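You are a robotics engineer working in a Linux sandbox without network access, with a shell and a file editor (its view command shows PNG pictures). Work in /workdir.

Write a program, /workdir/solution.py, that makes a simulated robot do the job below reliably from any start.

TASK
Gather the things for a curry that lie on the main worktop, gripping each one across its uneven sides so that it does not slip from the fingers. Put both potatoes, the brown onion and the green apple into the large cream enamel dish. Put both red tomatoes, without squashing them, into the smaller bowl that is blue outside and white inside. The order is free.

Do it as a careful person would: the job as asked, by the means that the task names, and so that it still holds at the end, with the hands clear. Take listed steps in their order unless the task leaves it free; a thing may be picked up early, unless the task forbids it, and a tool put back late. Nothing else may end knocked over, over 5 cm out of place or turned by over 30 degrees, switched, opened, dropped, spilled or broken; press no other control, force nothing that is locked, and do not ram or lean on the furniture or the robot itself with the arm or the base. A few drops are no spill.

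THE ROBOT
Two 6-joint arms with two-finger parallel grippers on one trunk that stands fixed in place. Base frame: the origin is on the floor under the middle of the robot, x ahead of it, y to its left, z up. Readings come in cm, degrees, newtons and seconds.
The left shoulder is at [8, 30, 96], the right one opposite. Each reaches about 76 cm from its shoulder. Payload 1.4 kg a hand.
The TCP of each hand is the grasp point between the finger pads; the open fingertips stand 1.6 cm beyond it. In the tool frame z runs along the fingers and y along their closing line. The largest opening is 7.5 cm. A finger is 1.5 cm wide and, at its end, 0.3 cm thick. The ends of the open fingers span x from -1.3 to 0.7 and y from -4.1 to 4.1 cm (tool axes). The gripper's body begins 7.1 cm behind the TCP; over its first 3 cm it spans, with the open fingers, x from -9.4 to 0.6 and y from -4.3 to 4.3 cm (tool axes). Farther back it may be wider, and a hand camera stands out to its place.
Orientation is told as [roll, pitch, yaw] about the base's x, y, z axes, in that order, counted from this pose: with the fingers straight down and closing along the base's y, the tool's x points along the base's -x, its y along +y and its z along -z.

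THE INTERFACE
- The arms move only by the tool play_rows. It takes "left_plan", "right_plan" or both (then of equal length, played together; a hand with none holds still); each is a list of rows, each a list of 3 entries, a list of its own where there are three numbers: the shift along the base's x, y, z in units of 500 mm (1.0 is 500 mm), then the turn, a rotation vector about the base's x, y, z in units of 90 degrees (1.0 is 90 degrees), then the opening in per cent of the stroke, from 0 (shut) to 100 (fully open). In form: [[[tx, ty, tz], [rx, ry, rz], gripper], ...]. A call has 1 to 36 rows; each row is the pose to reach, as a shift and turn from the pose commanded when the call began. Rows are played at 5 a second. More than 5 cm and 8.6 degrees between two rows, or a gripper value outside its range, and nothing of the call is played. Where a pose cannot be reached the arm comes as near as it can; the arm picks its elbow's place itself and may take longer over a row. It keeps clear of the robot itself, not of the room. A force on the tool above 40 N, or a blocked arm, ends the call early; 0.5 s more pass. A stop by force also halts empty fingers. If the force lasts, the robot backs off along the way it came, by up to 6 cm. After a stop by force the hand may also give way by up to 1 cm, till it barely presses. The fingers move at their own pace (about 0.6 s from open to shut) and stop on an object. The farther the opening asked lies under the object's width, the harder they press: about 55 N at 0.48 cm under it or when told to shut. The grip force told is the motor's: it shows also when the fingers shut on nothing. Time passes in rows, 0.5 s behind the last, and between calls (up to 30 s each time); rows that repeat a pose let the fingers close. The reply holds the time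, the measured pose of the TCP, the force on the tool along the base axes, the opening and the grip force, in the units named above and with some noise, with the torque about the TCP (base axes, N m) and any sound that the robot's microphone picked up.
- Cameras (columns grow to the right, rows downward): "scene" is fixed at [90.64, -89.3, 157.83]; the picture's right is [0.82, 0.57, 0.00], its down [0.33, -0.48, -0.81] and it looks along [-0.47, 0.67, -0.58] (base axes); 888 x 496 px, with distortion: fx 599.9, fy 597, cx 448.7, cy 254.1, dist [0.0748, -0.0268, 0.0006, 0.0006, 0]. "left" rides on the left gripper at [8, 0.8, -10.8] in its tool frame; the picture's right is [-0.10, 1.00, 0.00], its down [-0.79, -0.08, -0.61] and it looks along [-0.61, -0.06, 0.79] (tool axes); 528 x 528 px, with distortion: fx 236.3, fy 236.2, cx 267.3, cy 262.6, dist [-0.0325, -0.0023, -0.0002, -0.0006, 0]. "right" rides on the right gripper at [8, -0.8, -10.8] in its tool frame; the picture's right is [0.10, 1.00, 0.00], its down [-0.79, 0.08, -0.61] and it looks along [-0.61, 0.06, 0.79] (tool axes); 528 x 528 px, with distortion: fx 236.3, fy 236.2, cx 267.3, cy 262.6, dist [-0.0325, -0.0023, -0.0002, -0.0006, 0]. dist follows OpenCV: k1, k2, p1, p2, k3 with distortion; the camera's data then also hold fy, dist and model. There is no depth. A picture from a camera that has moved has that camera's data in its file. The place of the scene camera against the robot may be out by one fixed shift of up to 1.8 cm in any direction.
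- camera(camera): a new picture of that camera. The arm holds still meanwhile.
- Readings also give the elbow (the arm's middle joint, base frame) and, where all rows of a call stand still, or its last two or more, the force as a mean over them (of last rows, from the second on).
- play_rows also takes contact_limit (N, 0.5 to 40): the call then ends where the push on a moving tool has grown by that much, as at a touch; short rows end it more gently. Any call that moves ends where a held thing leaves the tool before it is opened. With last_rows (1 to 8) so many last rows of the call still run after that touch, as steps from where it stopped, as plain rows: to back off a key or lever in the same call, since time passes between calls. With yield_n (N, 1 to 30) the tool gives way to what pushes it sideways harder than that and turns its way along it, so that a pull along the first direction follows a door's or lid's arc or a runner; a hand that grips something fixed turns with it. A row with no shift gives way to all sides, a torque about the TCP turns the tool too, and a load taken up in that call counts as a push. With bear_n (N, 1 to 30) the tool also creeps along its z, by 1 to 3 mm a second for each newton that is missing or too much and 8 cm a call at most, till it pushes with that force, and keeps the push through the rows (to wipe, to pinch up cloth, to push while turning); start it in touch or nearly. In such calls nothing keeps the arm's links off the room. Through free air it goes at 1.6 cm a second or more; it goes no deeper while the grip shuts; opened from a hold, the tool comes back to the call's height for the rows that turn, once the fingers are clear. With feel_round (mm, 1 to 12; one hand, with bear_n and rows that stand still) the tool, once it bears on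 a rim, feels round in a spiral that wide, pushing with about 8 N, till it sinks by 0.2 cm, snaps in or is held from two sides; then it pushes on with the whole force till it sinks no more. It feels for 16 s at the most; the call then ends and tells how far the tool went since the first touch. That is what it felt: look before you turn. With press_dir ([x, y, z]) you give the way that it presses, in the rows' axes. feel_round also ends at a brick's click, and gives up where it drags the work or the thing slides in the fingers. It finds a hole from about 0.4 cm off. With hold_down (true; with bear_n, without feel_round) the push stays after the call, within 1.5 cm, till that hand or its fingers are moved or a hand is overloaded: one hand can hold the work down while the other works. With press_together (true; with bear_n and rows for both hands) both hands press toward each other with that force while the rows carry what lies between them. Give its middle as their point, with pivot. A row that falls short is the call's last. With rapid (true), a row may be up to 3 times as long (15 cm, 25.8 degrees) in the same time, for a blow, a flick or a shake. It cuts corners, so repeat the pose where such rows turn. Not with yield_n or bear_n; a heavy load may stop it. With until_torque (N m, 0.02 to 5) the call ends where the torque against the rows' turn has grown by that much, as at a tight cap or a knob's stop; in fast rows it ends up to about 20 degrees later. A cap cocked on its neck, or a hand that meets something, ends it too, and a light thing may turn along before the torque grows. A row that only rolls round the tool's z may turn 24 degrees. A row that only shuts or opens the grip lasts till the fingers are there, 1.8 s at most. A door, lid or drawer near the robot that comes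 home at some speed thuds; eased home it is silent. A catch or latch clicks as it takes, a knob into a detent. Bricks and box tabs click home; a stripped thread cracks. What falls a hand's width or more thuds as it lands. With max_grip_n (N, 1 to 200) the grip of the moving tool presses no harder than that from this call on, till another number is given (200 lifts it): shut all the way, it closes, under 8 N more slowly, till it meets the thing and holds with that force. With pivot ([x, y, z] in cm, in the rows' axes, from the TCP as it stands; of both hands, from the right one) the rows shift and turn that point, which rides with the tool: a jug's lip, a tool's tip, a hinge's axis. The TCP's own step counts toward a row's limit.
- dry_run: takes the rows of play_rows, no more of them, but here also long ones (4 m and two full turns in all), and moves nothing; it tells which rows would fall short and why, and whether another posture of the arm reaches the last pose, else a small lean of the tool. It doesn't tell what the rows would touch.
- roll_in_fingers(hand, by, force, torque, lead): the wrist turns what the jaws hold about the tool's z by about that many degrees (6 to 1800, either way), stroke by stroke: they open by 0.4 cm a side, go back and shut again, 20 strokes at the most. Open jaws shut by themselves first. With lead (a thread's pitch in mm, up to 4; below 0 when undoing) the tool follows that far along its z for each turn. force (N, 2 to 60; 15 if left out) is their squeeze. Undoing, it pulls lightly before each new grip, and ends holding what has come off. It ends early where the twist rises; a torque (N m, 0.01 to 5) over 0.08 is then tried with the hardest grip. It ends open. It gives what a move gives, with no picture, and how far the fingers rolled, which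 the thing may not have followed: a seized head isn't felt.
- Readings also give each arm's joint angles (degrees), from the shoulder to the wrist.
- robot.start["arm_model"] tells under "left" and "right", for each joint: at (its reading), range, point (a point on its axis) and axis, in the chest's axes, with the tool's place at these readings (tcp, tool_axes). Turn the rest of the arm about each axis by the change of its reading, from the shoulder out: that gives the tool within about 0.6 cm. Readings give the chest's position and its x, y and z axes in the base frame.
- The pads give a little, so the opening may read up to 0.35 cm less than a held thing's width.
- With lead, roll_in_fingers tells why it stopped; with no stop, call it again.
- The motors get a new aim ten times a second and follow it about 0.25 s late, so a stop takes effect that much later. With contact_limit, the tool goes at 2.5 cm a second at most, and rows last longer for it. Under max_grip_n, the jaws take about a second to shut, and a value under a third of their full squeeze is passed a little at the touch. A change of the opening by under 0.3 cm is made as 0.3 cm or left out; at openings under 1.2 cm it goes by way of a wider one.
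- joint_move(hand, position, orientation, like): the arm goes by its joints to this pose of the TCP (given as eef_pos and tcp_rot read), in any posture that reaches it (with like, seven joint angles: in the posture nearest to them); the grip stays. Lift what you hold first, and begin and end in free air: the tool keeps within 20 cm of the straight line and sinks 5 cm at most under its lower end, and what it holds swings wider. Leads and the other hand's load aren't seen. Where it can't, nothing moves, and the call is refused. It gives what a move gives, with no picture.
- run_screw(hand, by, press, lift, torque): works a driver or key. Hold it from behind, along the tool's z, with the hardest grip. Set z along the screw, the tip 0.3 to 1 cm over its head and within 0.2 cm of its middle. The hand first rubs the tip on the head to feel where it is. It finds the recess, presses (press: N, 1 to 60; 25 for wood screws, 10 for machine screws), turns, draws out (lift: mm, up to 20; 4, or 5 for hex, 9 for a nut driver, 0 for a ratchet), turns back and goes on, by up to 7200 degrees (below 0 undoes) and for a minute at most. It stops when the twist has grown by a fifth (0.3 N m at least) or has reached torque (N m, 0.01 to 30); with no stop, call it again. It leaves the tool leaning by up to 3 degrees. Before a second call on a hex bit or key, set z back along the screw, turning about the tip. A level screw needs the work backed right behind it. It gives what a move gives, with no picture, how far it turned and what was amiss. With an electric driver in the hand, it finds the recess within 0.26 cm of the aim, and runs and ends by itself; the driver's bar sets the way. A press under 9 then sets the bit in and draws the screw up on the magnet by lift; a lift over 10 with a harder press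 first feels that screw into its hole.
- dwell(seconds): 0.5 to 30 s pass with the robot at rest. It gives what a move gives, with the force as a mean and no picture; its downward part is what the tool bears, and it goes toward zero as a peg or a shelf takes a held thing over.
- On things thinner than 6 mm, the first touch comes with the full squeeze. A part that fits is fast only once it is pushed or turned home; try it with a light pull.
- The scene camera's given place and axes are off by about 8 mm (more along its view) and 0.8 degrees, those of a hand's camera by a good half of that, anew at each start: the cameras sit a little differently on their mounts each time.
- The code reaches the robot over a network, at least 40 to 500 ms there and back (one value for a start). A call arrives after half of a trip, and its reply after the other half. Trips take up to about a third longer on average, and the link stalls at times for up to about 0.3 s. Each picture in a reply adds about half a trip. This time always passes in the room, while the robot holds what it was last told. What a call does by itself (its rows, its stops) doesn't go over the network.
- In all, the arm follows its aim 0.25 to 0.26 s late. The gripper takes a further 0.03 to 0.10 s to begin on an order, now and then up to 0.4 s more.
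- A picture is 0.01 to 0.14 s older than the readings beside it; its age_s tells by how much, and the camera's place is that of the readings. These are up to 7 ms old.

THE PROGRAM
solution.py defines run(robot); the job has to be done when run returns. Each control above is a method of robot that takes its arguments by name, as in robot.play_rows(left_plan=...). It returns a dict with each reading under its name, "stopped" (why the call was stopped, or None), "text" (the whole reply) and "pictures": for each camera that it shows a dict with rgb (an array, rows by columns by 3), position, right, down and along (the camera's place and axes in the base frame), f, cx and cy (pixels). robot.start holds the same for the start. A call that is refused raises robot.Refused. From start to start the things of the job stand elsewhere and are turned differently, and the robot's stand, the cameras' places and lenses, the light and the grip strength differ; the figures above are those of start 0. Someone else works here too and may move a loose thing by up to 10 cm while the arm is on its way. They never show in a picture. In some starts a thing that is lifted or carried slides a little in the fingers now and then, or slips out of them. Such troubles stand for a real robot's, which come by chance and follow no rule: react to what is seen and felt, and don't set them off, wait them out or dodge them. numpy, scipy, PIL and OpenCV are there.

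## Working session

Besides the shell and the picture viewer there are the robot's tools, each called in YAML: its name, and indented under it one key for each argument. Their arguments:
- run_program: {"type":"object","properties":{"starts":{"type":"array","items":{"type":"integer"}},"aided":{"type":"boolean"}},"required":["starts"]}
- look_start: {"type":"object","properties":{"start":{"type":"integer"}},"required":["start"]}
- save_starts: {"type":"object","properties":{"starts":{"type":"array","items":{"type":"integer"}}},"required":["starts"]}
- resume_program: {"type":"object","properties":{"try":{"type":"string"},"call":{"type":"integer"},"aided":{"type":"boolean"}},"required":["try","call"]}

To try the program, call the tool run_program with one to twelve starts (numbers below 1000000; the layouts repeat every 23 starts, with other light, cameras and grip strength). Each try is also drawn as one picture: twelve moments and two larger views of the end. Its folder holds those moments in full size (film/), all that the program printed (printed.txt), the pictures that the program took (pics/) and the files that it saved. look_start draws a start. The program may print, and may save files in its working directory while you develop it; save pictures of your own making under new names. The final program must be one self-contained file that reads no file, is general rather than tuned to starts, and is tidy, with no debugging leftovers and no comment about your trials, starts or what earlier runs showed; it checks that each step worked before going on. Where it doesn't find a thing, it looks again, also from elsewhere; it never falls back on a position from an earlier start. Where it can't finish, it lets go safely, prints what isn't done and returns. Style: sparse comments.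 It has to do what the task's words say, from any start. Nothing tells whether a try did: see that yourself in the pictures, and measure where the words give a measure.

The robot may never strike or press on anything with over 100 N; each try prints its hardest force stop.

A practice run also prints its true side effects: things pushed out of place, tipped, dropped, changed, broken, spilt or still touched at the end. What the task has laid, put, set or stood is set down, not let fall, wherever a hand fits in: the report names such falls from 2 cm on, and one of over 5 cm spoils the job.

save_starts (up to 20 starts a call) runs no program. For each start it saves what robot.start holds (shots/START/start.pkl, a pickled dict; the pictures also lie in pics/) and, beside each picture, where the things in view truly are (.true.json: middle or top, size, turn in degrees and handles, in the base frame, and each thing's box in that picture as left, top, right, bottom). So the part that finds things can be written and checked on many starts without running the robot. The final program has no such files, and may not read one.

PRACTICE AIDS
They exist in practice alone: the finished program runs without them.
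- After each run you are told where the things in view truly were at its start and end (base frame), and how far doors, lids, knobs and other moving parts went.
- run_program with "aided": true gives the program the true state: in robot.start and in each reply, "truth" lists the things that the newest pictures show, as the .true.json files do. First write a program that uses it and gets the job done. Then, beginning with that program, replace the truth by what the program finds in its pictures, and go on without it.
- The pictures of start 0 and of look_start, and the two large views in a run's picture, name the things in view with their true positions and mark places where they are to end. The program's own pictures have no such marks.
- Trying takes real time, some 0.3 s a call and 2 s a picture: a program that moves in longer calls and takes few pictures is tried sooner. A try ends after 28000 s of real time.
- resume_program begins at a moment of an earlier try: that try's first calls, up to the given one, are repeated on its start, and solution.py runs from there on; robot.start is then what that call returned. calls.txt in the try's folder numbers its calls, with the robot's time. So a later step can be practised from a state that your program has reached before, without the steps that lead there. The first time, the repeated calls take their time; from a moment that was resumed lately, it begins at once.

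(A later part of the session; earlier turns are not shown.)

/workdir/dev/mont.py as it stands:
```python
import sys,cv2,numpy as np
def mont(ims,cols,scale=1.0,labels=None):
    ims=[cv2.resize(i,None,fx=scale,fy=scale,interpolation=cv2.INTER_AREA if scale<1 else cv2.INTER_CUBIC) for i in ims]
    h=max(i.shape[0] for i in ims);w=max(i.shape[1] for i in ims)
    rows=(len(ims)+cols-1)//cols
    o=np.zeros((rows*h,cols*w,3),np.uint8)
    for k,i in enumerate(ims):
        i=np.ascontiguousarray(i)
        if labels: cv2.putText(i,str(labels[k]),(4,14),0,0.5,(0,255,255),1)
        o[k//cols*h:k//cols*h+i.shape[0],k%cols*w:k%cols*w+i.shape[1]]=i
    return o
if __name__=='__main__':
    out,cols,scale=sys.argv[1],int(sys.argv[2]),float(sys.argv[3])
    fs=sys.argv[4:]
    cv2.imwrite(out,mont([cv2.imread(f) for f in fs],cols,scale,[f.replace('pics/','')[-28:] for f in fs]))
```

View /workdir/runs/015_start48/film.png

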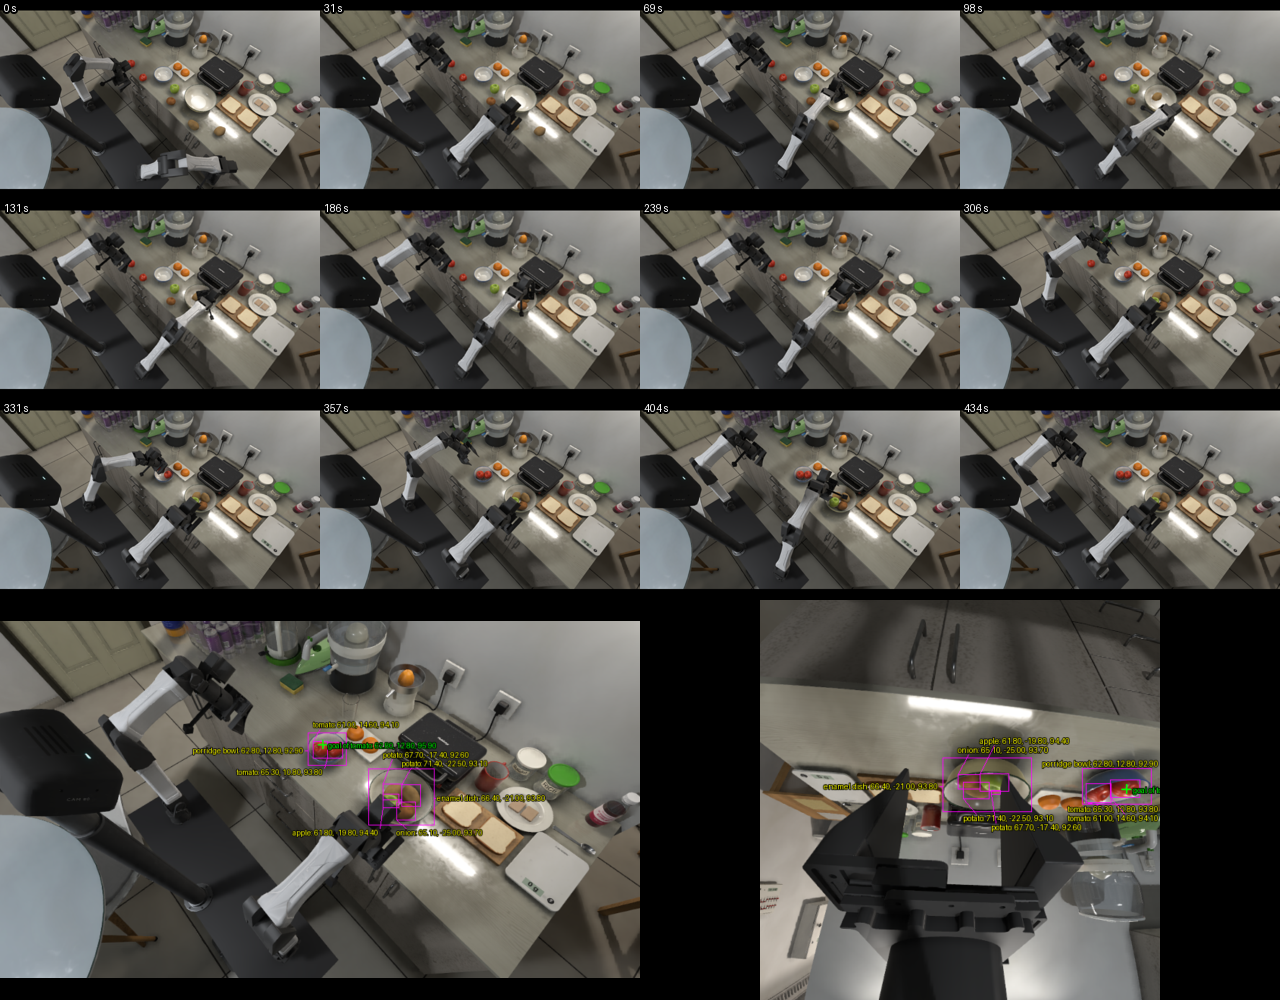

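run_program:
  starts: [64,65,66,67,68,69,70,71,72,73,74,75]
  aided: false

```text
start 64: the program ran to its end; ended at 392 s after 209 calls; force stops 0; side effects: none; picture: runs/018_start64/film.png
truly, at the start (base frame, cm): potato middle [51.6, -30.5, 91.8], turned -83.0 degrees; enamel dish middle [66.4, -26.0, 93.8], turned 90.0 degrees; onion middle [51.9, -19.4, 92.8], turned -91.0 degrees; potato middle [59.3, -44.9, 91.8], turned -79.0 degrees; apple middle [51.8, -9.3, 92.8], turned 77.0 degrees; tomato middle [51.3, 8.3, 92.4]; porridge bowl middle [64.5, 7.0, 92.9], turned 90.0 degrees; tomato middle [56.5, 23.4, 92.4]; worktop top drawer middle [74.7, 24.2, 78.8], slid to 0.0 (shut 0.0, open 54.0); sponge middle [78.0, 48.0, 91.6]; worktop third drawer middle [74.7, 24.2, 64.8], slid to 0.0 (shut 0.0, open 54.0); orange half middle [78.5, 7.5, 93.0], turned 90.0 degrees
truly, at the end (base frame, cm): potato middle [70.6, -22.9, 93.0], turned -53.0 degrees; enamel dish middle [66.4, -26.0, 93.8], turned 90.0 degrees; onion middle [64.2, -21.7, 93.8], turned -61.0 degrees; potato middle [68.2, -28.8, 92.5], turned 2.0 degrees; apple middle [61.4, -27.8, 94.6], turned 93.0 degrees; tomato middle [66.5, 4.7, 93.8]; porridge bowl middle [64.5, 7.1, 92.9], turned 89.0 degrees; tomato middle [63.5, 9.7, 94.1]
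truly, parts that move: worktop top drawer slides from 0 (shut) to 540 (open) mm: 0 at the start, 0 to 0 on the way, 0 at the end; worktop third drawer slides from 0 (shut) to 540 (open) mm: 0 at the start, 0 to 0 on the way, 0 at the end; sandwich press switch turns from -7 (shut) to 7 (open) degrees: -7 at the start, -7 to -7 on the way, -7 at the end; sandwich press plate turns from 0 (shut) to 100 (open) degrees: 0.1 at the start, 0 to 0.1 on the way, -0 at the end; plate cupboard left door turns from 0 (shut) to 100 (open) degrees: 0 at the start, 0 to 0 on the way, 0 at the end; filter tap turns from 0 (shut) to 60 (open) degrees: -0 at the start, -0 to -0 on the way, -0 at the end; juicer cone turns from 0 (shut) to 360 (open) degrees: -0 at the start, -0 to -0 on the way, -0 at the end

start 65: the program ran to its end; ended at 354 s after 216 calls; force stops 0; side effects: none; picture: runs/018_start65/film.png
truly, at the start (base frame, cm): potato middle [50.1, -25.6, 91.8], turned 94.0 degrees; enamel dish middle [66.4, -16.0, 93.8], turned 90.0 degrees; onion middle [49.7, -13.5, 92.8], turned -177.0 degrees; potato middle [52.1, -44.3, 91.8], turned -118.0 degrees; apple middle [57.6, 3.0, 92.8], turned 55.0 degrees; tomato middle [52.0, 15.4, 92.4]; porridge bowl middle [64.5, 17.0, 92.9], turned 90.0 degrees; tomato middle [57.3, 41.8, 92.4]; worktop top drawer middle [74.7, 34.2, 78.8], slid to 0.0 (shut 0.0, open 54.0); orange half middle [78.5, 17.5, 93.0], turned 90.0 degrees; worktop third drawer middle [74.7, 34.2, 64.8], slid to 0.0 (shut 0.0, open 54.0); plastic board middle [78.5, 13.2, 90.6], turned 90.0 degrees; orange half middle [78.5, 9.0, 93.0], turned 90.0 degrees
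truly, at the end (base frame, cm): potato middle [66.6, -13.8, 92.6], turned 119.0 degrees; enamel dish middle [66.4, -16.0, 93.8], turned 90.0 degrees; onion middle [65.1, -20.7, 93.9], turned 174.0 degrees; potato middle [71.0, -18.4, 93.0], turned -113.0 degrees; apple middle [60.9, -15.3, 94.5], turned 35.0 degrees; tomato middle [67.1, 15.3, 93.7]; porridge bowl middle [64.4, 17.2, 92.9], turned 88.0 degrees; tomato middle [62.0, 18.0, 93.9]
truly, parts that move: worktop top drawer slides from 0 (shut) to 540 (open) mm: 0 at the start, 0 to 0 on the way, 0 at the end; worktop third drawer slides from 0 (shut) to 540 (open) mm: 0 at the start, 0 to 0 on the way, 0 at the end; kitchen scale tare button slides from 0 (shut) to 2 (open) mm: -0 at the start, -0 to -0 on the way, -0 at the end; sandwich press switch turns from -7 (shut) to 7 (open) degrees: -7 at the start, -7 to -7 on the way, -7 at the end; plate cupboard right door turns from 0 (shut) to 100 (open) degrees: 0 at the start, 0 to 0 on the way, 0 at the end; sandwich press plate turns from 0 (shut) to 100 (open) degrees: 0.1 at the start, 0 to 0.1 on the way, -0 at the end; plate cupboard left door turns from 0 (shut) to 100 (open) degrees: 0 at the start, 0 to 0 on the way, 0 at the end; filter tap turns from 0 (shut) to 60 (open) degrees: -0 at the start, -0 to -0 on the way, -0 at the end

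start 66: the program ran to its end; ended at 319 s after 214 calls; force stops 0; side effects: none; picture: runs/018_start66/film.png
truly, at the start (base frame, cm): potato middle [49.0, -20.1, 91.8], turned 100.0 degrees; enamel dish middle [66.4, -16.0, 93.8], turned 90.0 degrees; onion middle [50.9, -7.2, 92.8], turned -160.0 degrees; potato middle [54.6, -39.8, 91.8], turned -84.0 degrees; apple middle [48.2, 3.7, 92.8], turned 98.0 degrees; tomato middle [50.7, 20.7, 92.4]; porridge bowl middle [64.5, 17.0, 92.9], turned 90.0 degrees; tomato middle [55.7, 41.3, 92.4]; worktop top drawer middle [74.7, 34.2, 78.8], slid to 0.0 (shut 0.0, open 54.0); orange half middle [78.5, 17.5, 93.0], turned 90.0 degrees; slice of bread middle [80.6, -33.2, 92.1]; bread board middle [80.5, -39.5, 90.7], turned 90.0 degrees; plastic board middle [78.5, 13.2, 90.6], turned 90.0 degrees; worktop third drawer middle [74.7, 34.2, 64.8], slid to 0.0 (shut 0.0, open 54.0); slice of bread middle [80.6, -46.0, 92.1]; sandwich press switch middle [82.7, -21.5, 92.5], turned to -7.0 degrees (shut -7.0, open 7.0)
truly, at the end (base frame, cm): potato middle [71.5, -17.6, 93.2], turned -148.0 degrees; enamel dish middle [66.4, -16.0, 93.8], turned 90.0 degrees; onion middle [65.1, -20.8, 93.8], turned -167.0 degrees; potato middle [68.5, -11.5, 93.2], turned -73.0 degrees; apple middle [63.0, -13.7, 93.5], turned 78.0 degrees; tomato middle [61.7, 18.2, 94.1]; porridge bowl middle [64.3, 17.0, 92.9], turned 93.0 degrees; tomato middle [67.1, 15.8, 93.6]
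truly, parts that move: worktop top drawer slides from 0 (shut) to 540 (open) mm: 0 at the start, 0 to 0 on the way, 0 at the end; worktop third drawer slides from 0 (shut) to 540 (open) mm: 0 at the start, 0 to 0 on the way, 0 at the end; sandwich press switch turns from -7 (shut) to 7 (open) degrees: -7 at the start, -7 to -7 on the way, -7 at the end; kitchen scale tare button slides from 0 (shut) to 2 (open) mm: -0 at the start, -0 to -0 on the way, -0 at the end; plate cupboard right door turns from 0 (shut) to 100 (open) degrees: 0 at the start, 0 to 0 on the way, 0 at the end; sandwich press plate turns from 0 (shut) to 100 (open) degrees: 0.1 at the start, 0 to 0.1 on the way, -0 at the end; plate cupboard left door turns from 0 (shut) to 100 (open) degrees: 0 at the start, 0 to 0 on the way, 0 at the end; filter tap turns from 0 (shut) to 60 (open) degrees: -0 at the start, -0 to -0 on the way, -0 at the end

start 67: the program ran to its end; ended at 326 s after 217 calls; force stops 0; side effects: none; picture: runs/018_start67/film.png
truly, at the start (base frame, cm): potato middle [54.6, -27.2, 91.8], turned -179.0 degrees; enamel dish middle [71.4, -21.0, 93.8], turned 90.0 degrees; onion middle [56.1, -13.9, 92.8], turned -110.0 degrees; potato middle [68.5, -44.7, 91.8], turned -163.0 degrees; apple middle [59.1, -4.2, 92.8], turned 86.0 degrees; tomato middle [57.6, 13.9, 92.4]; porridge bowl middle [69.5, 12.0, 92.9], turned 90.0 degrees; tomato middle [70.3, 33.2, 92.4]; worktop top drawer middle [79.7, 29.2, 78.8], slid to 0.0 (shut 0.0, open 54.0); plate cupboard left door middle [54.8, -15.1, 49.2], turned to 0.0 degrees (shut 0.0, open 100.0)
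truly, at the end (base frame, cm): potato middle [74.8, -25.6, 93.2], turned -148.0 degrees; enamel dish middle [71.4, -21.0, 93.8], turned 90.0 degrees; onion middle [71.1, -16.2, 93.7], turned -119.0 degrees; potato middle [75.5, -19.5, 93.1], turned -128.0 degrees; apple middle [69.1, -22.9, 93.6], turned 80.0 degrees; tomato middle [67.1, 12.0, 94.4]; porridge bowl middle [70.2, 11.7, 92.9], turned 95.0 degrees; tomato middle [72.8, 11.5, 93.4]
truly, parts that move: worktop top drawer slides from 0 (shut) to 540 (open) mm: 0 at the start, 0 to 0 on the way, 0 at the end; plate cupboard left door turns from 0 (shut) to 100 (open) degrees: 0 at the start, 0 to 0 on the way, 0 at the end; sandwich press switch turns from -7 (shut) to 7 (open) degrees: -7 at the start, -7 to -7 on the way, -7 at the end; sandwich press plate turns from 0 (shut) to 100 (open) degrees: 0.1 at the start, 0 to 0.1 on the way, -0 at the end; filter tap turns from 0 (shut) to 60 (open) degrees: -0 at the start, -0 to -0 on the way, -0 at the end; iron heat dial turns from 0 (shut) to 270 (open) degrees: 0 at the start, 0 to 0 on the way, 0 at the end; juicer cone turns from 0 (shut) to 360 (open) degrees: -0 at the start, -0 to -0 on the way, -0 at the end; worktop third drawer slides from 0 (shut) to 540 (open) mm: 0 at the start, 0 to 0 on the way, 0 at the end

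start 68: the program ran to its end; ended at 382 s after 213 calls; force stops 0; side effects: apple was let fall 3 cm into its place; picture: runs/018_start68/film.png
truly, at the start (base frame, cm): potato middle [53.4, -25.1, 91.8], turned 92.0 degrees; enamel dish middle [71.4, -21.0, 93.8], turned 90.0 degrees; onion middle [53.8, -14.2, 92.8], turned 127.0 degrees; potato middle [56.1, -49.0, 91.8], turned -178.0 degrees; apple middle [56.0, 1.7, 92.8], turned -152.0 degrees; tomato middle [53.6, 14.0, 92.4]; porridge bowl middle [69.5, 12.0, 92.9], turned 90.0 degrees; tomato middle [57.5, 30.9, 92.4]; worktop top drawer middle [79.7, 29.2, 78.8], slid to 0.0 (shut 0.0, open 54.0); plate cupboard left door middle [54.8, -15.1, 49.2], turned to 0.0 degrees (shut 0.0, open 100.0)
truly, at the end (base frame, cm): potato middle [73.9, -23.2, 92.5], turned 26.0 degrees; enamel dish middle [71.4, -21.0, 93.8], turned 90.0 degrees; onion middle [68.1, -26.4, 95.0], turned 150.0 degrees; potato middle [74.9, -16.9, 93.1], turned 143.0 degrees; apple middle [68.1, -19.2, 93.8], turned 143.0 degrees; tomato middle [67.5, 13.4, 94.0]; porridge bowl middle [69.8, 12.1, 92.9], turned 91.0 degrees; tomato middle [72.8, 11.4, 93.6]
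truly, parts that move: worktop top drawer slides from 0 (shut) to 540 (open) mm: 0 at the start, 0 to 0 on the way, 0 at the end; plate cupboard left door turns from 0 (shut) to 100 (open) degrees: 0 at the start, 0 to 0 on the way, 0 at the end; sandwich press switch turns from -7 (shut) to 7 (open) degrees: -7 at the start, -7 to -7 on the way, -7 at the end; sandwich press plate turns from 0 (shut) to 100 (open) degrees: 0.1 at the start, 0 to 0.1 on the way, -0 at the end; kitchen scale tare button slides from 0 (shut) to 2 (open) mm: -0 at the start, -0 to -0 on the way, -0 at the end; plate cupboard right door turns from 0 (shut) to 100 (open) degrees: 0 at the start, 0 to 0 on the way, 0 at the end; filter tap turns from 0 (shut) to 60 (open) degrees: -0 at the start, -0 to -0 on the way, -0 at the end; worktop third drawer slides from 0 (shut) to 540 (open) mm: 0 at the start, 0 to 0 on the way, 0 at the end

start 69: the program ran to its end; ended at 333 s after 211 calls; force stops 0; side effects: none; picture: runs/018_start69/film.png
truly, at the start (base frame, cm): potato middle [49.9, -34.2, 91.8], turned -64.0 degrees; enamel dish middle [66.4, -26.0, 93.8], turned 90.0 degrees; onion middle [49.0, -16.6, 92.8], turned -9.0 degrees; potato middle [50.2, -55.0, 91.8], turned -7.0 degrees; apple middle [48.1, -7.8, 92.8], turned 90.0 degrees; tomato middle [48.7, 3.7, 92.4]; porridge bowl middle [64.5, 7.0, 92.9], turned 90.0 degrees; tomato middle [65.0, 19.7, 92.4]; worktop top drawer middle [74.7, 24.2, 78.8], slid to 0.0 (shut 0.0, open 54.0); sponge middle [78.0, 48.0, 91.6]; worktop third drawer middle [74.7, 24.2, 64.8], slid to 0.0 (shut 0.0, open 54.0)
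truly, at the end (base frame, cm): potato middle [69.8, -21.7, 93.1], turned -33.0 degrees; enamel dish middle [66.3, -26.2, 93.8], turned 91.0 degrees; onion middle [63.2, -22.9, 93.8], turned -22.0 degrees; potato middle [69.1, -28.3, 92.5], turned 49.0 degrees; apple middle [62.7, -29.4, 94.0], turned 67.0 degrees; tomato middle [67.3, 6.7, 93.4]; porridge bowl middle [64.5, 7.0, 92.9], turned 93.0 degrees; tomato middle [61.4, 7.4, 94.3]
truly, parts that move: worktop top drawer slides from 0 (shut) to 540 (open) mm: 0 at the start, 0 to 0 on the way, 0 at the end; worktop third drawer slides from 0 (shut) to 540 (open) mm: 0 at the start, 0 to 0 on the way, 0 at the end; sandwich press switch turns from -7 (shut) to 7 (open) degrees: -7 at the start, -7 to -7 on the way, -7 at the end; kitchen scale tare button slides from 0 (shut) to 2 (open) mm: -0 at the start, -0 to -0 on the way, -0 at the end; plate cupboard right door turns from 0 (shut) to 100 (open) degrees: 0 at the start, 0 to 0 on the way, 0 at the end; sandwich press plate turns from 0 (shut) to 100 (open) degrees: 0.1 at the start, 0 to 0.1 on the way, -0 at the end; plate cupboard left door turns from 0 (shut) to 100 (open) degrees: 0 at the start, 0 to 0 on the way, 0 at the end; filter tap turns from 0 (shut) to 60 (open) degrees: -0 at the start, -0 to -0 on the way, -0 at the end

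start 70: the program ran to its end; ended at 358 s after 209 calls; force stops 0; side effects: none; picture: runs/018_start70/film.png
truly, at the start (base frame, cm): potato middle [49.2, -37.2, 91.8], turned 84.0 degrees; enamel dish middle [66.4, -21.0, 93.8], turned 90.0 degrees; onion middle [50.1, -18.8, 92.8], turned -13.0 degrees; potato middle [49.2, -54.4, 91.8], turned 119.0 degrees; apple middle [49.9, 4.5, 92.8], turned 179.0 degrees; tomato middle [49.2, 17.3, 92.4]; porridge bowl middle [62.9, 11.4, 92.9], turned -88.0 degrees; tomato middle [66.1, 32.6, 92.4]; worktop top drawer middle [74.7, 29.2, 78.8], slid to 0.0 (shut 0.0, open 54.0); worktop third drawer middle [74.7, 29.2, 64.8], slid to 0.0 (shut 0.0, open 54.0); orange half middle [78.5, 12.5, 93.0], turned 90.0 degrees; plate cupboard right door middle [49.8, -55.5, 49.2], turned to 0.0 degrees (shut 0.0, open 100.0); plastic board middle [78.5, 8.2, 90.6], turned 90.0 degrees; sponge middle [78.0, 53.0, 91.6]
truly, at the end (base frame, cm): potato middle [70.6, -23.8, 93.2], turned -143.0 degrees; enamel dish middle [66.4, -21.1, 93.8], turned 90.0 degrees; onion middle [63.7, -25.1, 93.9], turned 11.0 degrees; potato middle [68.6, -17.9, 92.6], turned 166.0 degrees; apple middle [62.1, -19.0, 93.8], turned 164.0 degrees; tomato middle [65.2, 9.4, 93.7]; porridge bowl middle [62.8, 11.6, 92.9], turned -90.0 degrees; tomato middle [60.8, 13.6, 93.7]
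truly, parts that move: worktop top drawer slides from 0 (shut) to 540 (open) mm: 0 at the start, 0 to 0 on the way, 0 at the end; worktop third drawer slides from 0 (shut) to 540 (open) mm: 0 at the start, 0 to 0 on the way, 0 at the end; plate cupboard right door turns from 0 (shut) to 100 (open) degrees: 0 at the start, 0 to 0 on the way, 0 at the end; kitchen scale tare button slides from 0 (shut) to 2 (open) mm: -0 at the start, -0 to -0 on the way, -0 at the end; sandwich press switch turns from -7 (shut) to 7 (open) degrees: -7 at the start, -7 to -7 on the way, -7 at the end; sandwich press plate turns from 0 (shut) to 100 (open) degrees: 0.1 at the start, 0 to 0.1 on the way, -0 at the end; plate cupboard left door turns from 0 (shut) to 100 (open) degrees: 0 at the start, 0 to 0 on the way, 0 at the end; filter tap turns from 0 (shut) to 60 (open) degrees: -0 at the start, -0 to -0 on the way, -0 at the end

start 71: the program ran to its end; ended at 304 s after 209 calls; force stops 0; side effects: none; picture: runs/018_start71/film.png
truly, at the start (base frame, cm): potato middle [50.1, -30.6, 91.8], turned 94.0 degrees; enamel dish middle [66.4, -21.0, 93.8], turned 90.0 degrees; onion middle [51.8, -7.6, 92.8], turned -91.0 degrees; potato middle [59.6, -44.8, 91.8], turned 160.0 degrees; apple middle [60.6, -2.0, 92.8], turned -72.0 degrees; tomato middle [50.0, 22.3, 92.4]; porridge bowl middle [62.7, 12.6, 92.9], turned 177.0 degrees; tomato middle [51.9, 40.3, 92.4]; plate cupboard right door middle [49.8, -55.5, 49.2], turned to 0.0 degrees (shut 0.0, open 100.0)
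truly, at the end (base frame, cm): potato middle [69.1, -18.3, 92.6], turned 156.0 degrees; enamel dish middle [66.4, -20.9, 93.8], turned 90.0 degrees; onion middle [63.9, -23.8, 93.6], turned -89.0 degrees; potato middle [69.7, -24.9, 93.0], turned -129.0 degrees; apple middle [62.9, -17.2, 94.1], turned -77.0 degrees; tomato middle [65.7, 11.4, 93.7]; porridge bowl middle [62.6, 12.4, 92.9], turned -180.0 degrees; tomato middle [60.1, 12.3, 93.9]
truly, parts that move: plate cupboard right door turns from 0 (shut) to 100 (open) degrees: 0 at the start, 0 to 0 on the way, 0 at the end; sandwich press switch turns from -7 (shut) to 7 (open) degrees: -7 at the start, -7 to -7 on the way, -7 at the end; kitchen scale tare button slides from 0 (shut) to 2 (open) mm: -0 at the start, -0 to -0 on the way, -0 at the end; sandwich press plate turns from 0 (shut) to 100 (open) degrees: 0.1 at the start, 0 to 0.1 on the way, -0 at the end; plate cupboard left door turns from 0 (shut) to 100 (open) degrees: 0 at the start, 0 to 0 on the way, 0 at the end; worktop top drawer slides from 0 (shut) to 540 (open) mm: 0 at the start, 0 to 0 on the way, 0 at the end; filter tap turns from 0 (shut) to 60 (open) degrees: -0 at the start, -0 to -0 on the way, -0 at the end; worktop third drawer slides from 0 (shut) to 540 (open) mm: 0 at the start, 0 to 0 on the way, 0 at the end

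start 72: the program ran to its end; ended at 414 s after 230 calls; force stops 0; side effects: none; picture: runs/018_start72/film.png
truly, at the start (base frame, cm): potato middle [50.3, -27.5, 91.8], turned -77.0 degrees; enamel dish middle [66.4, -16.0, 93.8], turned 90.0 degrees; onion middle [48.8, -11.5, 92.8], turned -14.0 degrees; potato middle [64.5, -46.1, 91.8], turned -14.0 degrees; apple middle [49.4, 1.6, 92.8], turned 169.0 degrees; tomato middle [51.8, 21.4, 92.4]; porridge bowl middle [64.5, 17.0, 92.9], turned 90.0 degrees; tomato middle [58.6, 31.7, 92.4]; worktop top drawer middle [74.7, 34.2, 78.8], slid to 0.0 (shut 0.0, open 54.0); orange half middle [78.5, 17.5, 93.0], turned 90.0 degrees; plastic board middle [78.5, 13.2, 90.6], turned 90.0 degrees; worktop third drawer middle [74.7, 34.2, 64.8], slid to 0.0 (shut 0.0, open 54.0); orange half middle [78.5, 9.0, 93.0], turned 90.0 degrees
truly, at the end (base frame, cm): potato middle [68.6, -12.4, 94.2], turned -91.0 degrees; enamel dish middle [66.4, -16.0, 93.8], turned 90.0 degrees; onion middle [63.0, -18.6, 93.9], turned 42.0 degrees; potato middle [69.0, -18.8, 92.6], turned 41.0 degrees; apple middle [63.0, -12.8, 94.3], turned 115.0 degrees; tomato middle [67.1, 15.8, 93.5]; porridge bowl middle [64.6, 17.0, 92.9], turned 90.0 degrees; tomato middle [61.9, 18.8, 94.4]
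truly, parts that move: worktop top drawer slides from 0 (shut) to 540 (open) mm: 0 at the start, 0 to 0 on the way, 0 at the end; worktop third drawer slides from 0 (shut) to 540 (open) mm: 0 at the start, 0 to 0 on the way, 0 at the end; kitchen scale tare button slides from 0 (shut) to 2 (open) mm: -0 at the start, -0 to -0 on the way, -0 at the end; sandwich press switch turns from -7 (shut) to 7 (open) degrees: -7 at the start, -7 to -7 on the way, -7 at the end; sandwich press plate turns from 0 (shut) to 100 (open) degrees: 0.1 at the start, 0 to 0.1 on the way, -0 at the end; plate cupboard left door turns from 0 (shut) to 100 (open) degrees: 0 at the start, 0 to 0 on the way, 0 at the end; filter tap turns from 0 (shut) to 60 (open) degrees: -0 at the start, -0 to -0 on the way, -0 at the end; juicer cone turns from 0 (shut) to 360 (open) degrees: -0 at the start, -0 to -0 on the way, -0 at the end

start 73: the program ran to its end; ended at 385 s after 213 calls; force stops 0; side effects: none; picture: runs/018_start73/film.png
truly, at the start (base frame, cm): potato middle [50.1, -30.6, 91.8], turned 94.0 degrees; enamel dish middle [66.4, -21.0, 93.8], turned 90.0 degrees; onion middle [50.6, -20.5, 92.8], turned -179.0 degrees; potato middle [53.5, -43.3, 91.8], turned 107.0 degrees; apple middle [62.4, -4.6, 92.8], turned 98.0 degrees; tomato middle [50.5, 16.6, 92.4]; porridge bowl middle [64.5, 12.0, 92.9], turned 90.0 degrees; tomato middle [51.1, 32.9, 92.4]; plate cupboard right door middle [49.8, -55.5, 49.2], turned to 0.0 degrees (shut 0.0, open 100.0)
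truly, at the end (base frame, cm): potato middle [68.2, -17.1, 93.4], turned 158.0 degrees; enamel dish middle [66.4, -21.0, 93.8], turned 90.0 degrees; onion middle [65.4, -25.5, 93.7], turned -158.0 degrees; potato middle [71.3, -23.7, 93.1], turned -86.0 degrees; apple middle [61.3, -19.5, 94.2], turned 142.0 degrees; tomato middle [66.9, 10.6, 93.4]; porridge bowl middle [64.5, 12.0, 92.9], turned 94.0 degrees; tomato middle [61.5, 12.5, 94.3]
truly, parts that move: plate cupboard right door turns from 0 (shut) to 100 (open) degrees: 0 at the start, 0 to 0 on the way, 0 at the end; sandwich press switch turns from -7 (shut) to 7 (open) degrees: -7 at the start, -7 to -7 on the way, -7 at the end; kitchen scale tare button slides from 0 (shut) to 2 (open) mm: -0 at the start, -0 to -0 on the way, -0 at the end; sandwich press plate turns from 0 (shut) to 100 (open) degrees: 0.1 at the start, 0 to 0.1 on the way, -0 at the end; worktop top drawer slides from 0 (shut) to 540 (open) mm: 0 at the start, 0 to 0 on the way, 0 at the end; filter tap turns from 0 (shut) to 60 (open) degrees: -0 at the start, -0 to -0 on the way, -0 at the end; worktop third drawer slides from 0 (shut) to 540 (open) mm: 0 at the start, 0 to 0 on the way, 0 at the end; juicer cone turns from 0 (shut) to 360 (open) degrees: -0 at the start, -0 to -0 on the way, -0 at the end

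start 74: the program ran to its end; ended at 336 s after 218 calls; force stops 0; side effects: none; picture: runs/018_start74/film.png
truly, at the start (base frame, cm): potato middle [51.3, -26.6, 91.8], turned -80.0 degrees; enamel dish middle [66.4, -21.0, 93.8], turned 90.0 degrees; onion middle [50.6, -12.4, 92.8], turned -178.0 degrees; potato middle [63.1, -42.3, 91.8], turned -144.0 degrees; apple middle [59.8, -2.3, 92.8], turned 117.0 degrees; tomato middle [52.6, 25.3, 92.4]; porridge bowl middle [64.5, 12.0, 92.9], turned 90.0 degrees; tomato middle [60.6, 36.5, 92.4]; worktop top drawer middle [74.7, 29.2, 78.8], slid to 0.0 (shut 0.0, open 54.0); slice of bread middle [80.6, -38.2, 92.1]; worktop third drawer middle [74.7, 29.2, 64.8], slid to 0.0 (shut 0.0, open 54.0); orange half middle [78.5, 12.5, 93.0], turned 90.0 degrees; plate cupboard left door middle [49.8, -15.1, 49.2], turned to 0.0 degrees (shut 0.0, open 100.0); sandwich press switch middle [82.7, -26.5, 92.5], turned to -7.0 degrees (shut -7.0, open 7.0); bread board middle [80.5, -44.5, 90.7], turned 90.0 degrees; plastic board middle [78.5, 8.2, 90.6], turned 90.0 degrees
truly, at the end (base frame, cm): potato middle [70.8, -22.5, 93.0], turned -117.0 degrees; enamel dish middle [66.4, -20.9, 93.8], turned 89.0 degrees; onion middle [65.1, -19.5, 93.5], turned -176.0 degrees; potato middle [69.6, -15.2, 94.1], turned 130.0 degrees; apple middle [65.0, -26.3, 94.1], turned 118.0 degrees; tomato middle [61.3, 13.0, 94.4]; porridge bowl middle [64.3, 12.0, 92.9], turned 92.0 degrees; tomato middle [66.7, 11.4, 93.4]
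truly, parts that move: worktop top drawer slides from 0 (shut) to 540 (open) mm: 0 at the start, 0 to 0 on the way, 0 at the end; worktop third drawer slides from 0 (shut) to 540 (open) mm: 0 at the start, 0 to 0 on the way, 0 at the end; plate cupboard left door turns from 0 (shut) to 100 (open) degrees: 0 at the start, 0 to 0 on the way, 0 at the end; sandwich press switch turns from -7 (shut) to 7 (open) degrees: -7 at the start, -7 to -7 on the way, -7 at the end; sandwich press plate turns from 0 (shut) to 100 (open) degrees: 0.1 at the start, 0 to 0.1 on the way, -0 at the end; filter tap turns from 0 (shut) to 60 (open) degrees: -0 at the start, -0 to -0 on the way, -0 at the end; juicer cone turns from 0 (shut) to 360 (open) degrees: -0 at the start, -0 to -0 on the way, -0 at the end

start 75: the program ran to its end; ended at 415 s after 209 calls; force stops 0; side effects: none; picture: runs/018_start75/film.png
truly, at the start (base frame, cm): potato middle [50.2, -31.0, 91.8], turned -82.0 degrees; enamel dish middle [66.4, -21.0, 93.8], turned 90.0 degrees; onion middle [50.9, -16.1, 92.8], turned -179.0 degrees; potato middle [56.8, -51.4, 91.8], turned -12.0 degrees; apple middle [50.4, 2.3, 92.8], turned 81.0 degrees; tomato middle [49.7, 14.6, 92.4]; porridge bowl middle [63.2, 19.1, 92.9], turned 0.0 degrees; tomato middle [49.5, 32.2, 92.4]; plate cupboard right door middle [49.8, -55.5, 49.2], turned to 0.0 degrees (shut 0.0, open 100.0); worktop top drawer middle [74.7, 29.2, 78.8], slid to 0.0 (shut 0.0, open 54.0)
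truly, at the end (base frame, cm): potato middle [71.1, -22.7, 93.1], turned 31.0 degrees; enamel dish middle [66.4, -21.1, 93.8], turned 91.0 degrees; onion middle [64.4, -25.5, 93.8], turned -175.0 degrees; potato middle [69.6, -16.7, 93.0], turned -21.0 degrees; apple middle [62.6, -18.2, 93.9], turned 66.0 degrees; tomato middle [65.7, 18.2, 93.5]; porridge bowl middle [63.0, 19.0, 92.9], turned 3.0 degrees; tomato middle [60.6, 20.8, 94.1]
truly, parts that move: plate cupboard right door turns from 0 (shut) to 100 (open) degrees: 0 at the start, 0 to 0 on the way, 0 at the end; worktop top drawer slides from 0 (shut) to 540 (open) mm: 0 at the start, 0 to 0 on the way, 0 at the end; sandwich press plate turns from 0 (shut) to 100 (open) degrees: 0.1 at the start, 0 to 0.1 on the way, -0 at the end; kitchen scale tare button slides from 0 (shut) to 2 (open) mm: -0 at the start, -0 to -0 on the way, -0 at the end; sandwich press switch turns from -7 (shut) to 7 (open) degrees: -7 at the start, -7 to -7 on the way, -7 at the end; plate cupboard left door turns from 0 (shut) to 100 (open) degrees: 0 at the start, 0 to 0 on the way, 0 at the end; filter tap turns from 0 (shut) to 60 (open) degrees: -0 at the start, -0 to -0 on the way, -0 at the end; worktop third drawer slides from 0 (shut) to 540 (open) mm: 0 at the start, 0 to 0 on the way, 0 at the end
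```

```bash
cd /workdir && cp solution.py solution_run018.py; cat runs/018_start68/printed.txt; python3 - <<'E'
import glob,json,os
for f in sorted(glob.glob('runs/018_start68/pics/*.json')):
    p=json.load(open(f)); k=os.path.basename(f)[:-5]
    if 115<int(k[:3])<185: print(k,p['position'] if 'scene' not in k else '')
E
sed -n 118,155p runs/018_start68/calls.txt | tr '\n' ';'; ls runs/018_start68/film
```

```text
118_right [40.64, -14.5, 99.17]
121_right [40.96, -14.32, 97.29]
124_right [39.96, -14.71, 105.13]
127_scene 
128_right [55.01, -28.74, 103.78]
130_scene 
140_right [54.96, -19.81, 118.92]
141_scene 
143_scene 
144_right [44.0, -3.85, 103.45]
147_right [43.83, -4.04, 100.48]
149_right [43.96, -4.14, 98.44]
151_right [43.77, -3.81, 96.57]
156_right [42.81, -4.04, 103.79]
158_scene 
159_right [51.29, -21.5, 103.06]
161_scene 
171_right [54.93, -19.47, 118.71]
172_scene 
175_scene 
176_left [44.94, 29.54, 106.8]
179_left [45.17, 29.58, 103.46]
181_left [45.42, 30.04, 101.59]
183_left [45.71, 29.68, 99.73]
118 209.6 s camera;119 217.0 s play_rows;120 217.2 s camera;121 217.8 s camera;122 220.7 s play_rows;123 222.1 s play_rows;124 222.4 s camera;125 224.4 s play_rows;126 224.7 s camera;127 226.7 s play_rows;128 226.9 s camera;129 228.5 s play_rows;130 230.9 s play_rows;131 234.3 s play_rows;132 234.7 s camera;133 238.8 s play_rows;134 239.1 s camera;135 239.7 s camera;136 243.4 s play_rows;137 243.7 s camera;138 245.9 s play_rows;139 247.5 s play_rows;140 249.1 s play_rows;141 250.7 s play_rows;142 252.3 s play_rows;143 254.3 s play_rows;144 256.5 s play_rows;145 262.0 s play_rows;146 262.3 s camera;147 262.9 s camera;148 268.9 s play_rows;149 272.1 s play_rows;150 272.4 s camera;151 272.9 s camera;152 275.4 s play_rows;153 276.7 s play_rows;154 277.0 s camera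;155 279.0 s play_rows;00_0s.png
01_33s.png
02_61s.png
03_91s.png
04_115s.png
05_157s.png
06_210s.png
07_263s.png
08_314s.png
09_348s.png
10_374s.png
11_382s.png
```

View /workdir/runs/018_start68/film.png

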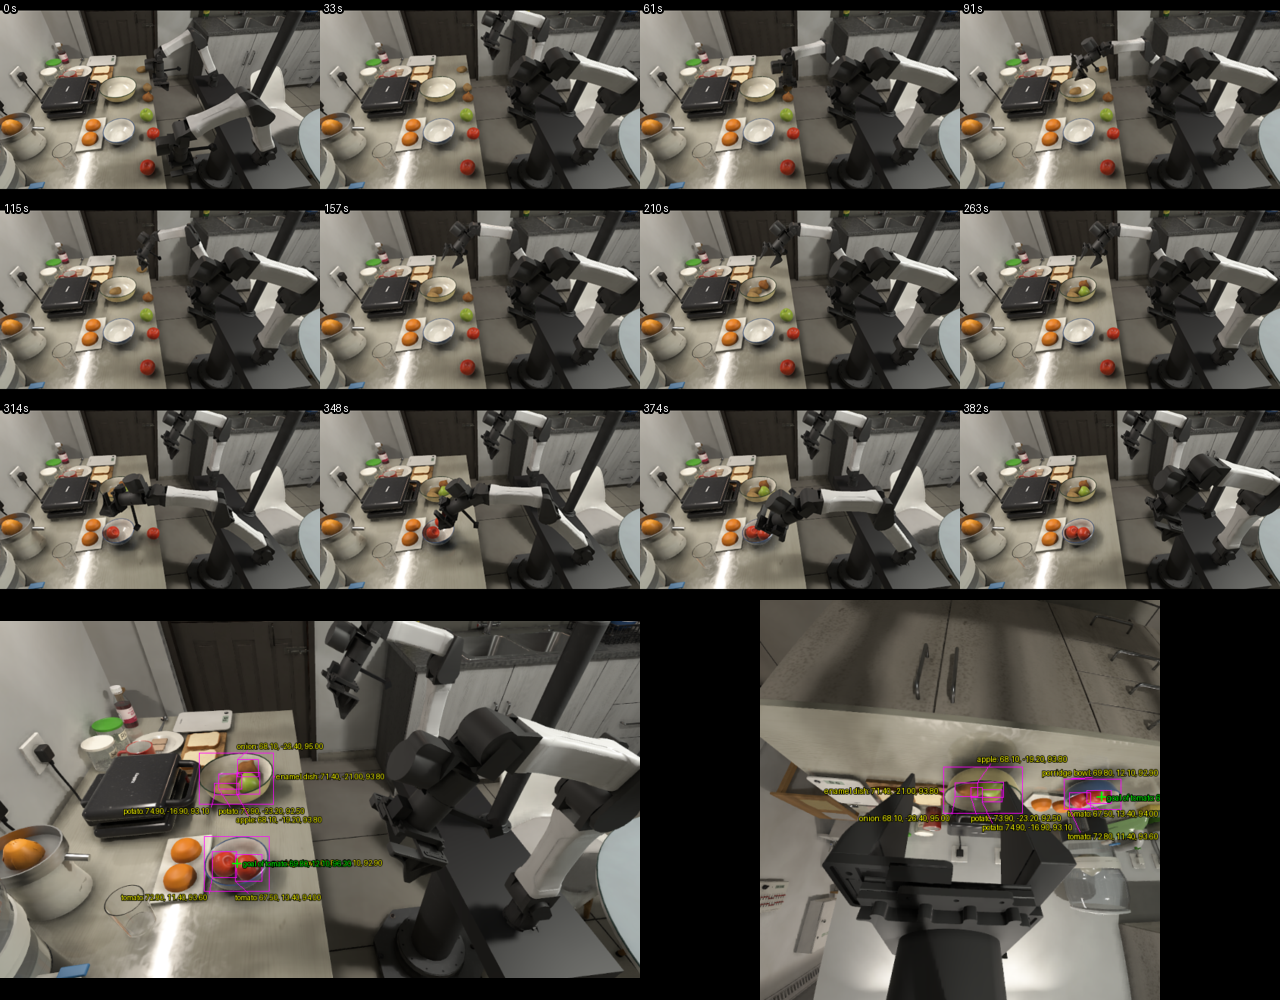

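```bash
cd /workdir && python3 - <<'E'
import sys,cv2; sys.path.insert(0,'dev')
from mont import mont
n=['140_right','151_right','156_right','159_right','161_scene','171_right']
ims=[cv2.imread(f'runs/018_start68/pics/{k}.png') for k in n]
ims[4]=cv2.resize(ims[4][110:310,240:440],(528,528),interpolation=cv2.INTER_CUBIC)
cv2.imwrite('pics/show.png',mont(ims,3,0.9,n))
E
cat > solution.py <<'E'
import numpy as np
def run(robot):
    print({k: v for k, v in robot.start.items() if k.startswith(("right", "time", "stopped"))})
    for c in ("right", "scene"):
        r = robot.camera(camera=c)
        print([t for t in r["truth"] if any(k in str(t) for k in ("apple", "onion", "potato"))])
E
```

```text
(no output)
```

View /workdir/pics/show.png

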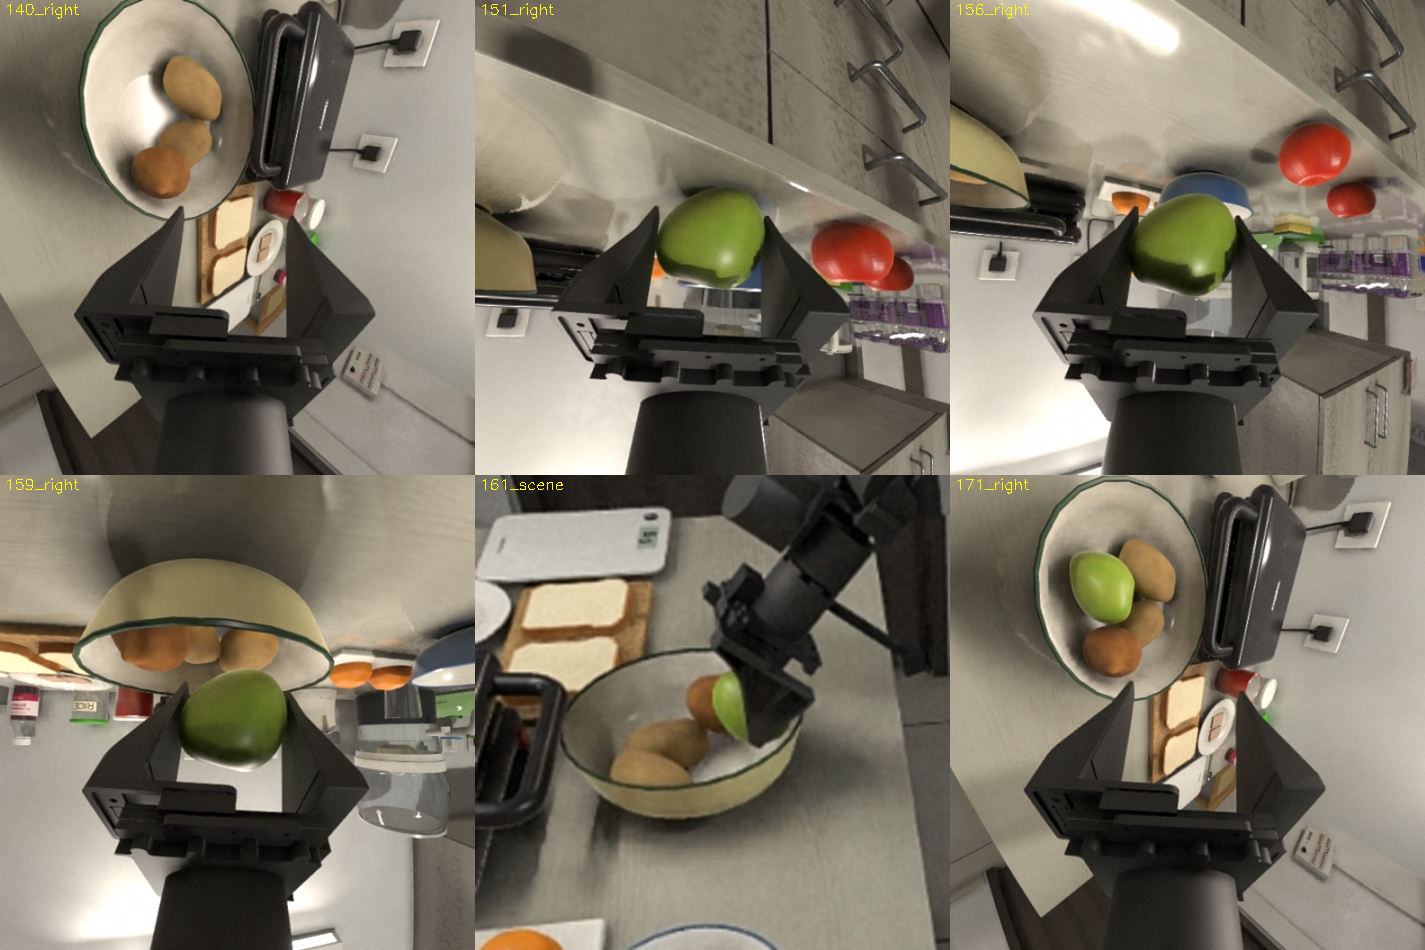

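resume_program:
  try: "018_start68"
  call: 141
  aided: true

```text
start 68: the program ran to its end; ended at 252 s after 2 calls; force stops 0; side effects: apple is still touched; picture: runs/019_start68/film.png
truly, at the start (base frame, cm): potato middle [53.4, -25.1, 91.8], turned 92.0 degrees; enamel dish middle [71.4, -21.0, 93.8], turned 90.0 degrees; onion middle [53.8, -14.2, 92.8], turned 127.0 degrees; potato middle [56.1, -49.0, 91.8], turned -178.0 degrees; apple middle [56.0, 1.7, 92.8], turned -152.0 degrees; tomato middle [53.6, 14.0, 92.4]; porridge bowl middle [69.5, 12.0, 92.9], turned 90.0 degrees; tomato middle [57.5, 30.9, 92.4]; worktop top drawer middle [79.7, 29.2, 78.8], slid to 0.0 (shut 0.0, open 54.0); plate cupboard left door middle [54.8, -15.1, 49.2], turned to 0.0 degrees (shut 0.0, open 100.0)
truly, at the end (base frame, cm): potato middle [73.9, -23.3, 92.5], turned 27.0 degrees; enamel dish middle [71.4, -21.0, 93.8], turned 90.0 degrees; onion middle [68.3, -26.5, 95.1], turned 151.0 degrees; potato middle [74.7, -16.9, 93.1], turned 143.0 degrees; apple middle [65.5, -19.3, 97.1], turned -172.0 degrees; tomato middle [53.6, 14.0, 92.4]; porridge bowl middle [69.5, 12.0, 92.9], turned 90.0 degrees; tomato middle [57.5, 30.9, 92.4]; sandwich press switch middle [87.7, -26.5, 92.5], turned to -7.0 degrees (shut -7.0, open 7.0); slice of bread middle [85.6, -38.2, 92.1]; orange half middle [83.5, 4.0, 93.0], turned 90.0 degrees; sandwich press plate middle [97.2, -17.0, 98.6], turned to -0.0 degrees (shut 0.0, open 100.0); bread board middle [85.5, -44.5, 90.7], turned 90.0 degrees; plastic board middle [83.5, 8.2, 90.6], turned 90.0 degrees; sandwich press middle [99.6, -17.0, 93.1], turned -90.0 degrees; orange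 half middle [83.5, 12.5, 93.0], turned 90.0 degrees
truly, parts that move: worktop top drawer slides from 0 (shut) to 540 (open) mm: 0 at the start, 0 to 0 on the way, 0 at the end; plate cupboard left door turns from 0 (shut) to 100 (open) degrees: 0 at the start, 0 to 0 on the way, 0 at the end; sandwich press switch turns from -7 (shut) to 7 (open) degrees: -7 at the start, -7 to -7 on the way, -7 at the end; sandwich press plate turns from 0 (shut) to 100 (open) degrees: 0.1 at the start, 0 to 0.1 on the way, -0 at the end; plate cupboard right door turns from 0 (shut) to 100 (open) degrees: 0 at the start, 0 to 0 on the way, 0 at the end
{'stopped': None, 'time': 250.7, 'right_eef_pos': [65.1, -18.76, 97.07], 'right_tcp_rot': [5.5, -45.3, 1.1], 'right_contact_force': [-1.4, -0.7, -1.0], 'right_torque': [0.09, -0.01, 0.04], 'right_width': 6.87, 'right_grip_force': 17.7, 'right_joint angles': [10.6, 46.0, 0.0, 51.7, 36.8, 91.3, 6.7], 'right_elbow': [26.6, -26.11, 114.32], "right joints allow a turn about the tool's z of": [110.0, -120.0]}
[{'name': 'potato', 'centre': [73.9, -23.3, 92.5], 'size': [8.2, 6.0, 5.0], 'yaw': 27.0, 'tilt': 25, 'foot_top_z': [88.2, 96.8]}, {'name': 'onion', 'centre': [68.3, -26.5, 95.1], 'size': [6.8, 6.8, 6.6], 'yaw': 151.0, 'tilt': 39, 'foot_top_z': [89.6, 100.6]}, {'name': 'potato', 'centre': [74.7, -16.9, 93.1], 'size': [8.2, 6.0, 5.0], 'yaw': 143.0, 'tilt': 46, 'foot_top_z': [89.2, 97.0]}, {'name': 'apple', 'centre': [65.5, -19.3, 97.1], 'size': [7.0, 7.0, 6.6], 'yaw': -172.0, 'tilt': 20, 'foot_top_z': [92.6, 101.5]}]
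[{'name': 'potato', 'centre': [73.9, -23.3, 92.5], 'size': [8.2, 6.0, 5.0], 'yaw': 27.0, 'tilt': 25, 'foot_top_z': [88.2, 96.8]}, {'name': 'onion', 'centre': [68.3, -26.5, 95.1], 'size': [6.8, 6.8, 6.6], 'yaw': 151.0, 'tilt': 39, 'foot_top_z': [89.6, 100.6]}, {'name': 'potato', 'centre': [74.7, -16.9, 93.1], 'size': [8.2, 6.0, 5.0], 'yaw': 143.0, 'tilt': 46, 'foot_top_z': [89.2, 97.0]}, {'name': 'apple', 'centre': [65.5, -19.3, 97.1], 'size': [7.0, 7.0, 6.6], 'yaw': -172.0, 'tilt': 20, 'foot_top_z': [92.6, 101.5]}]
```

```bash
cd /workdir && cp solution.py dev/peek.py; cp solution_run018.py solution.py; ls runs | tail -2
```

```text
018_start75
019_start68
```

```bash
cd /workdir && cp dev/peek.py solution.py
```

```text
(no output)
```

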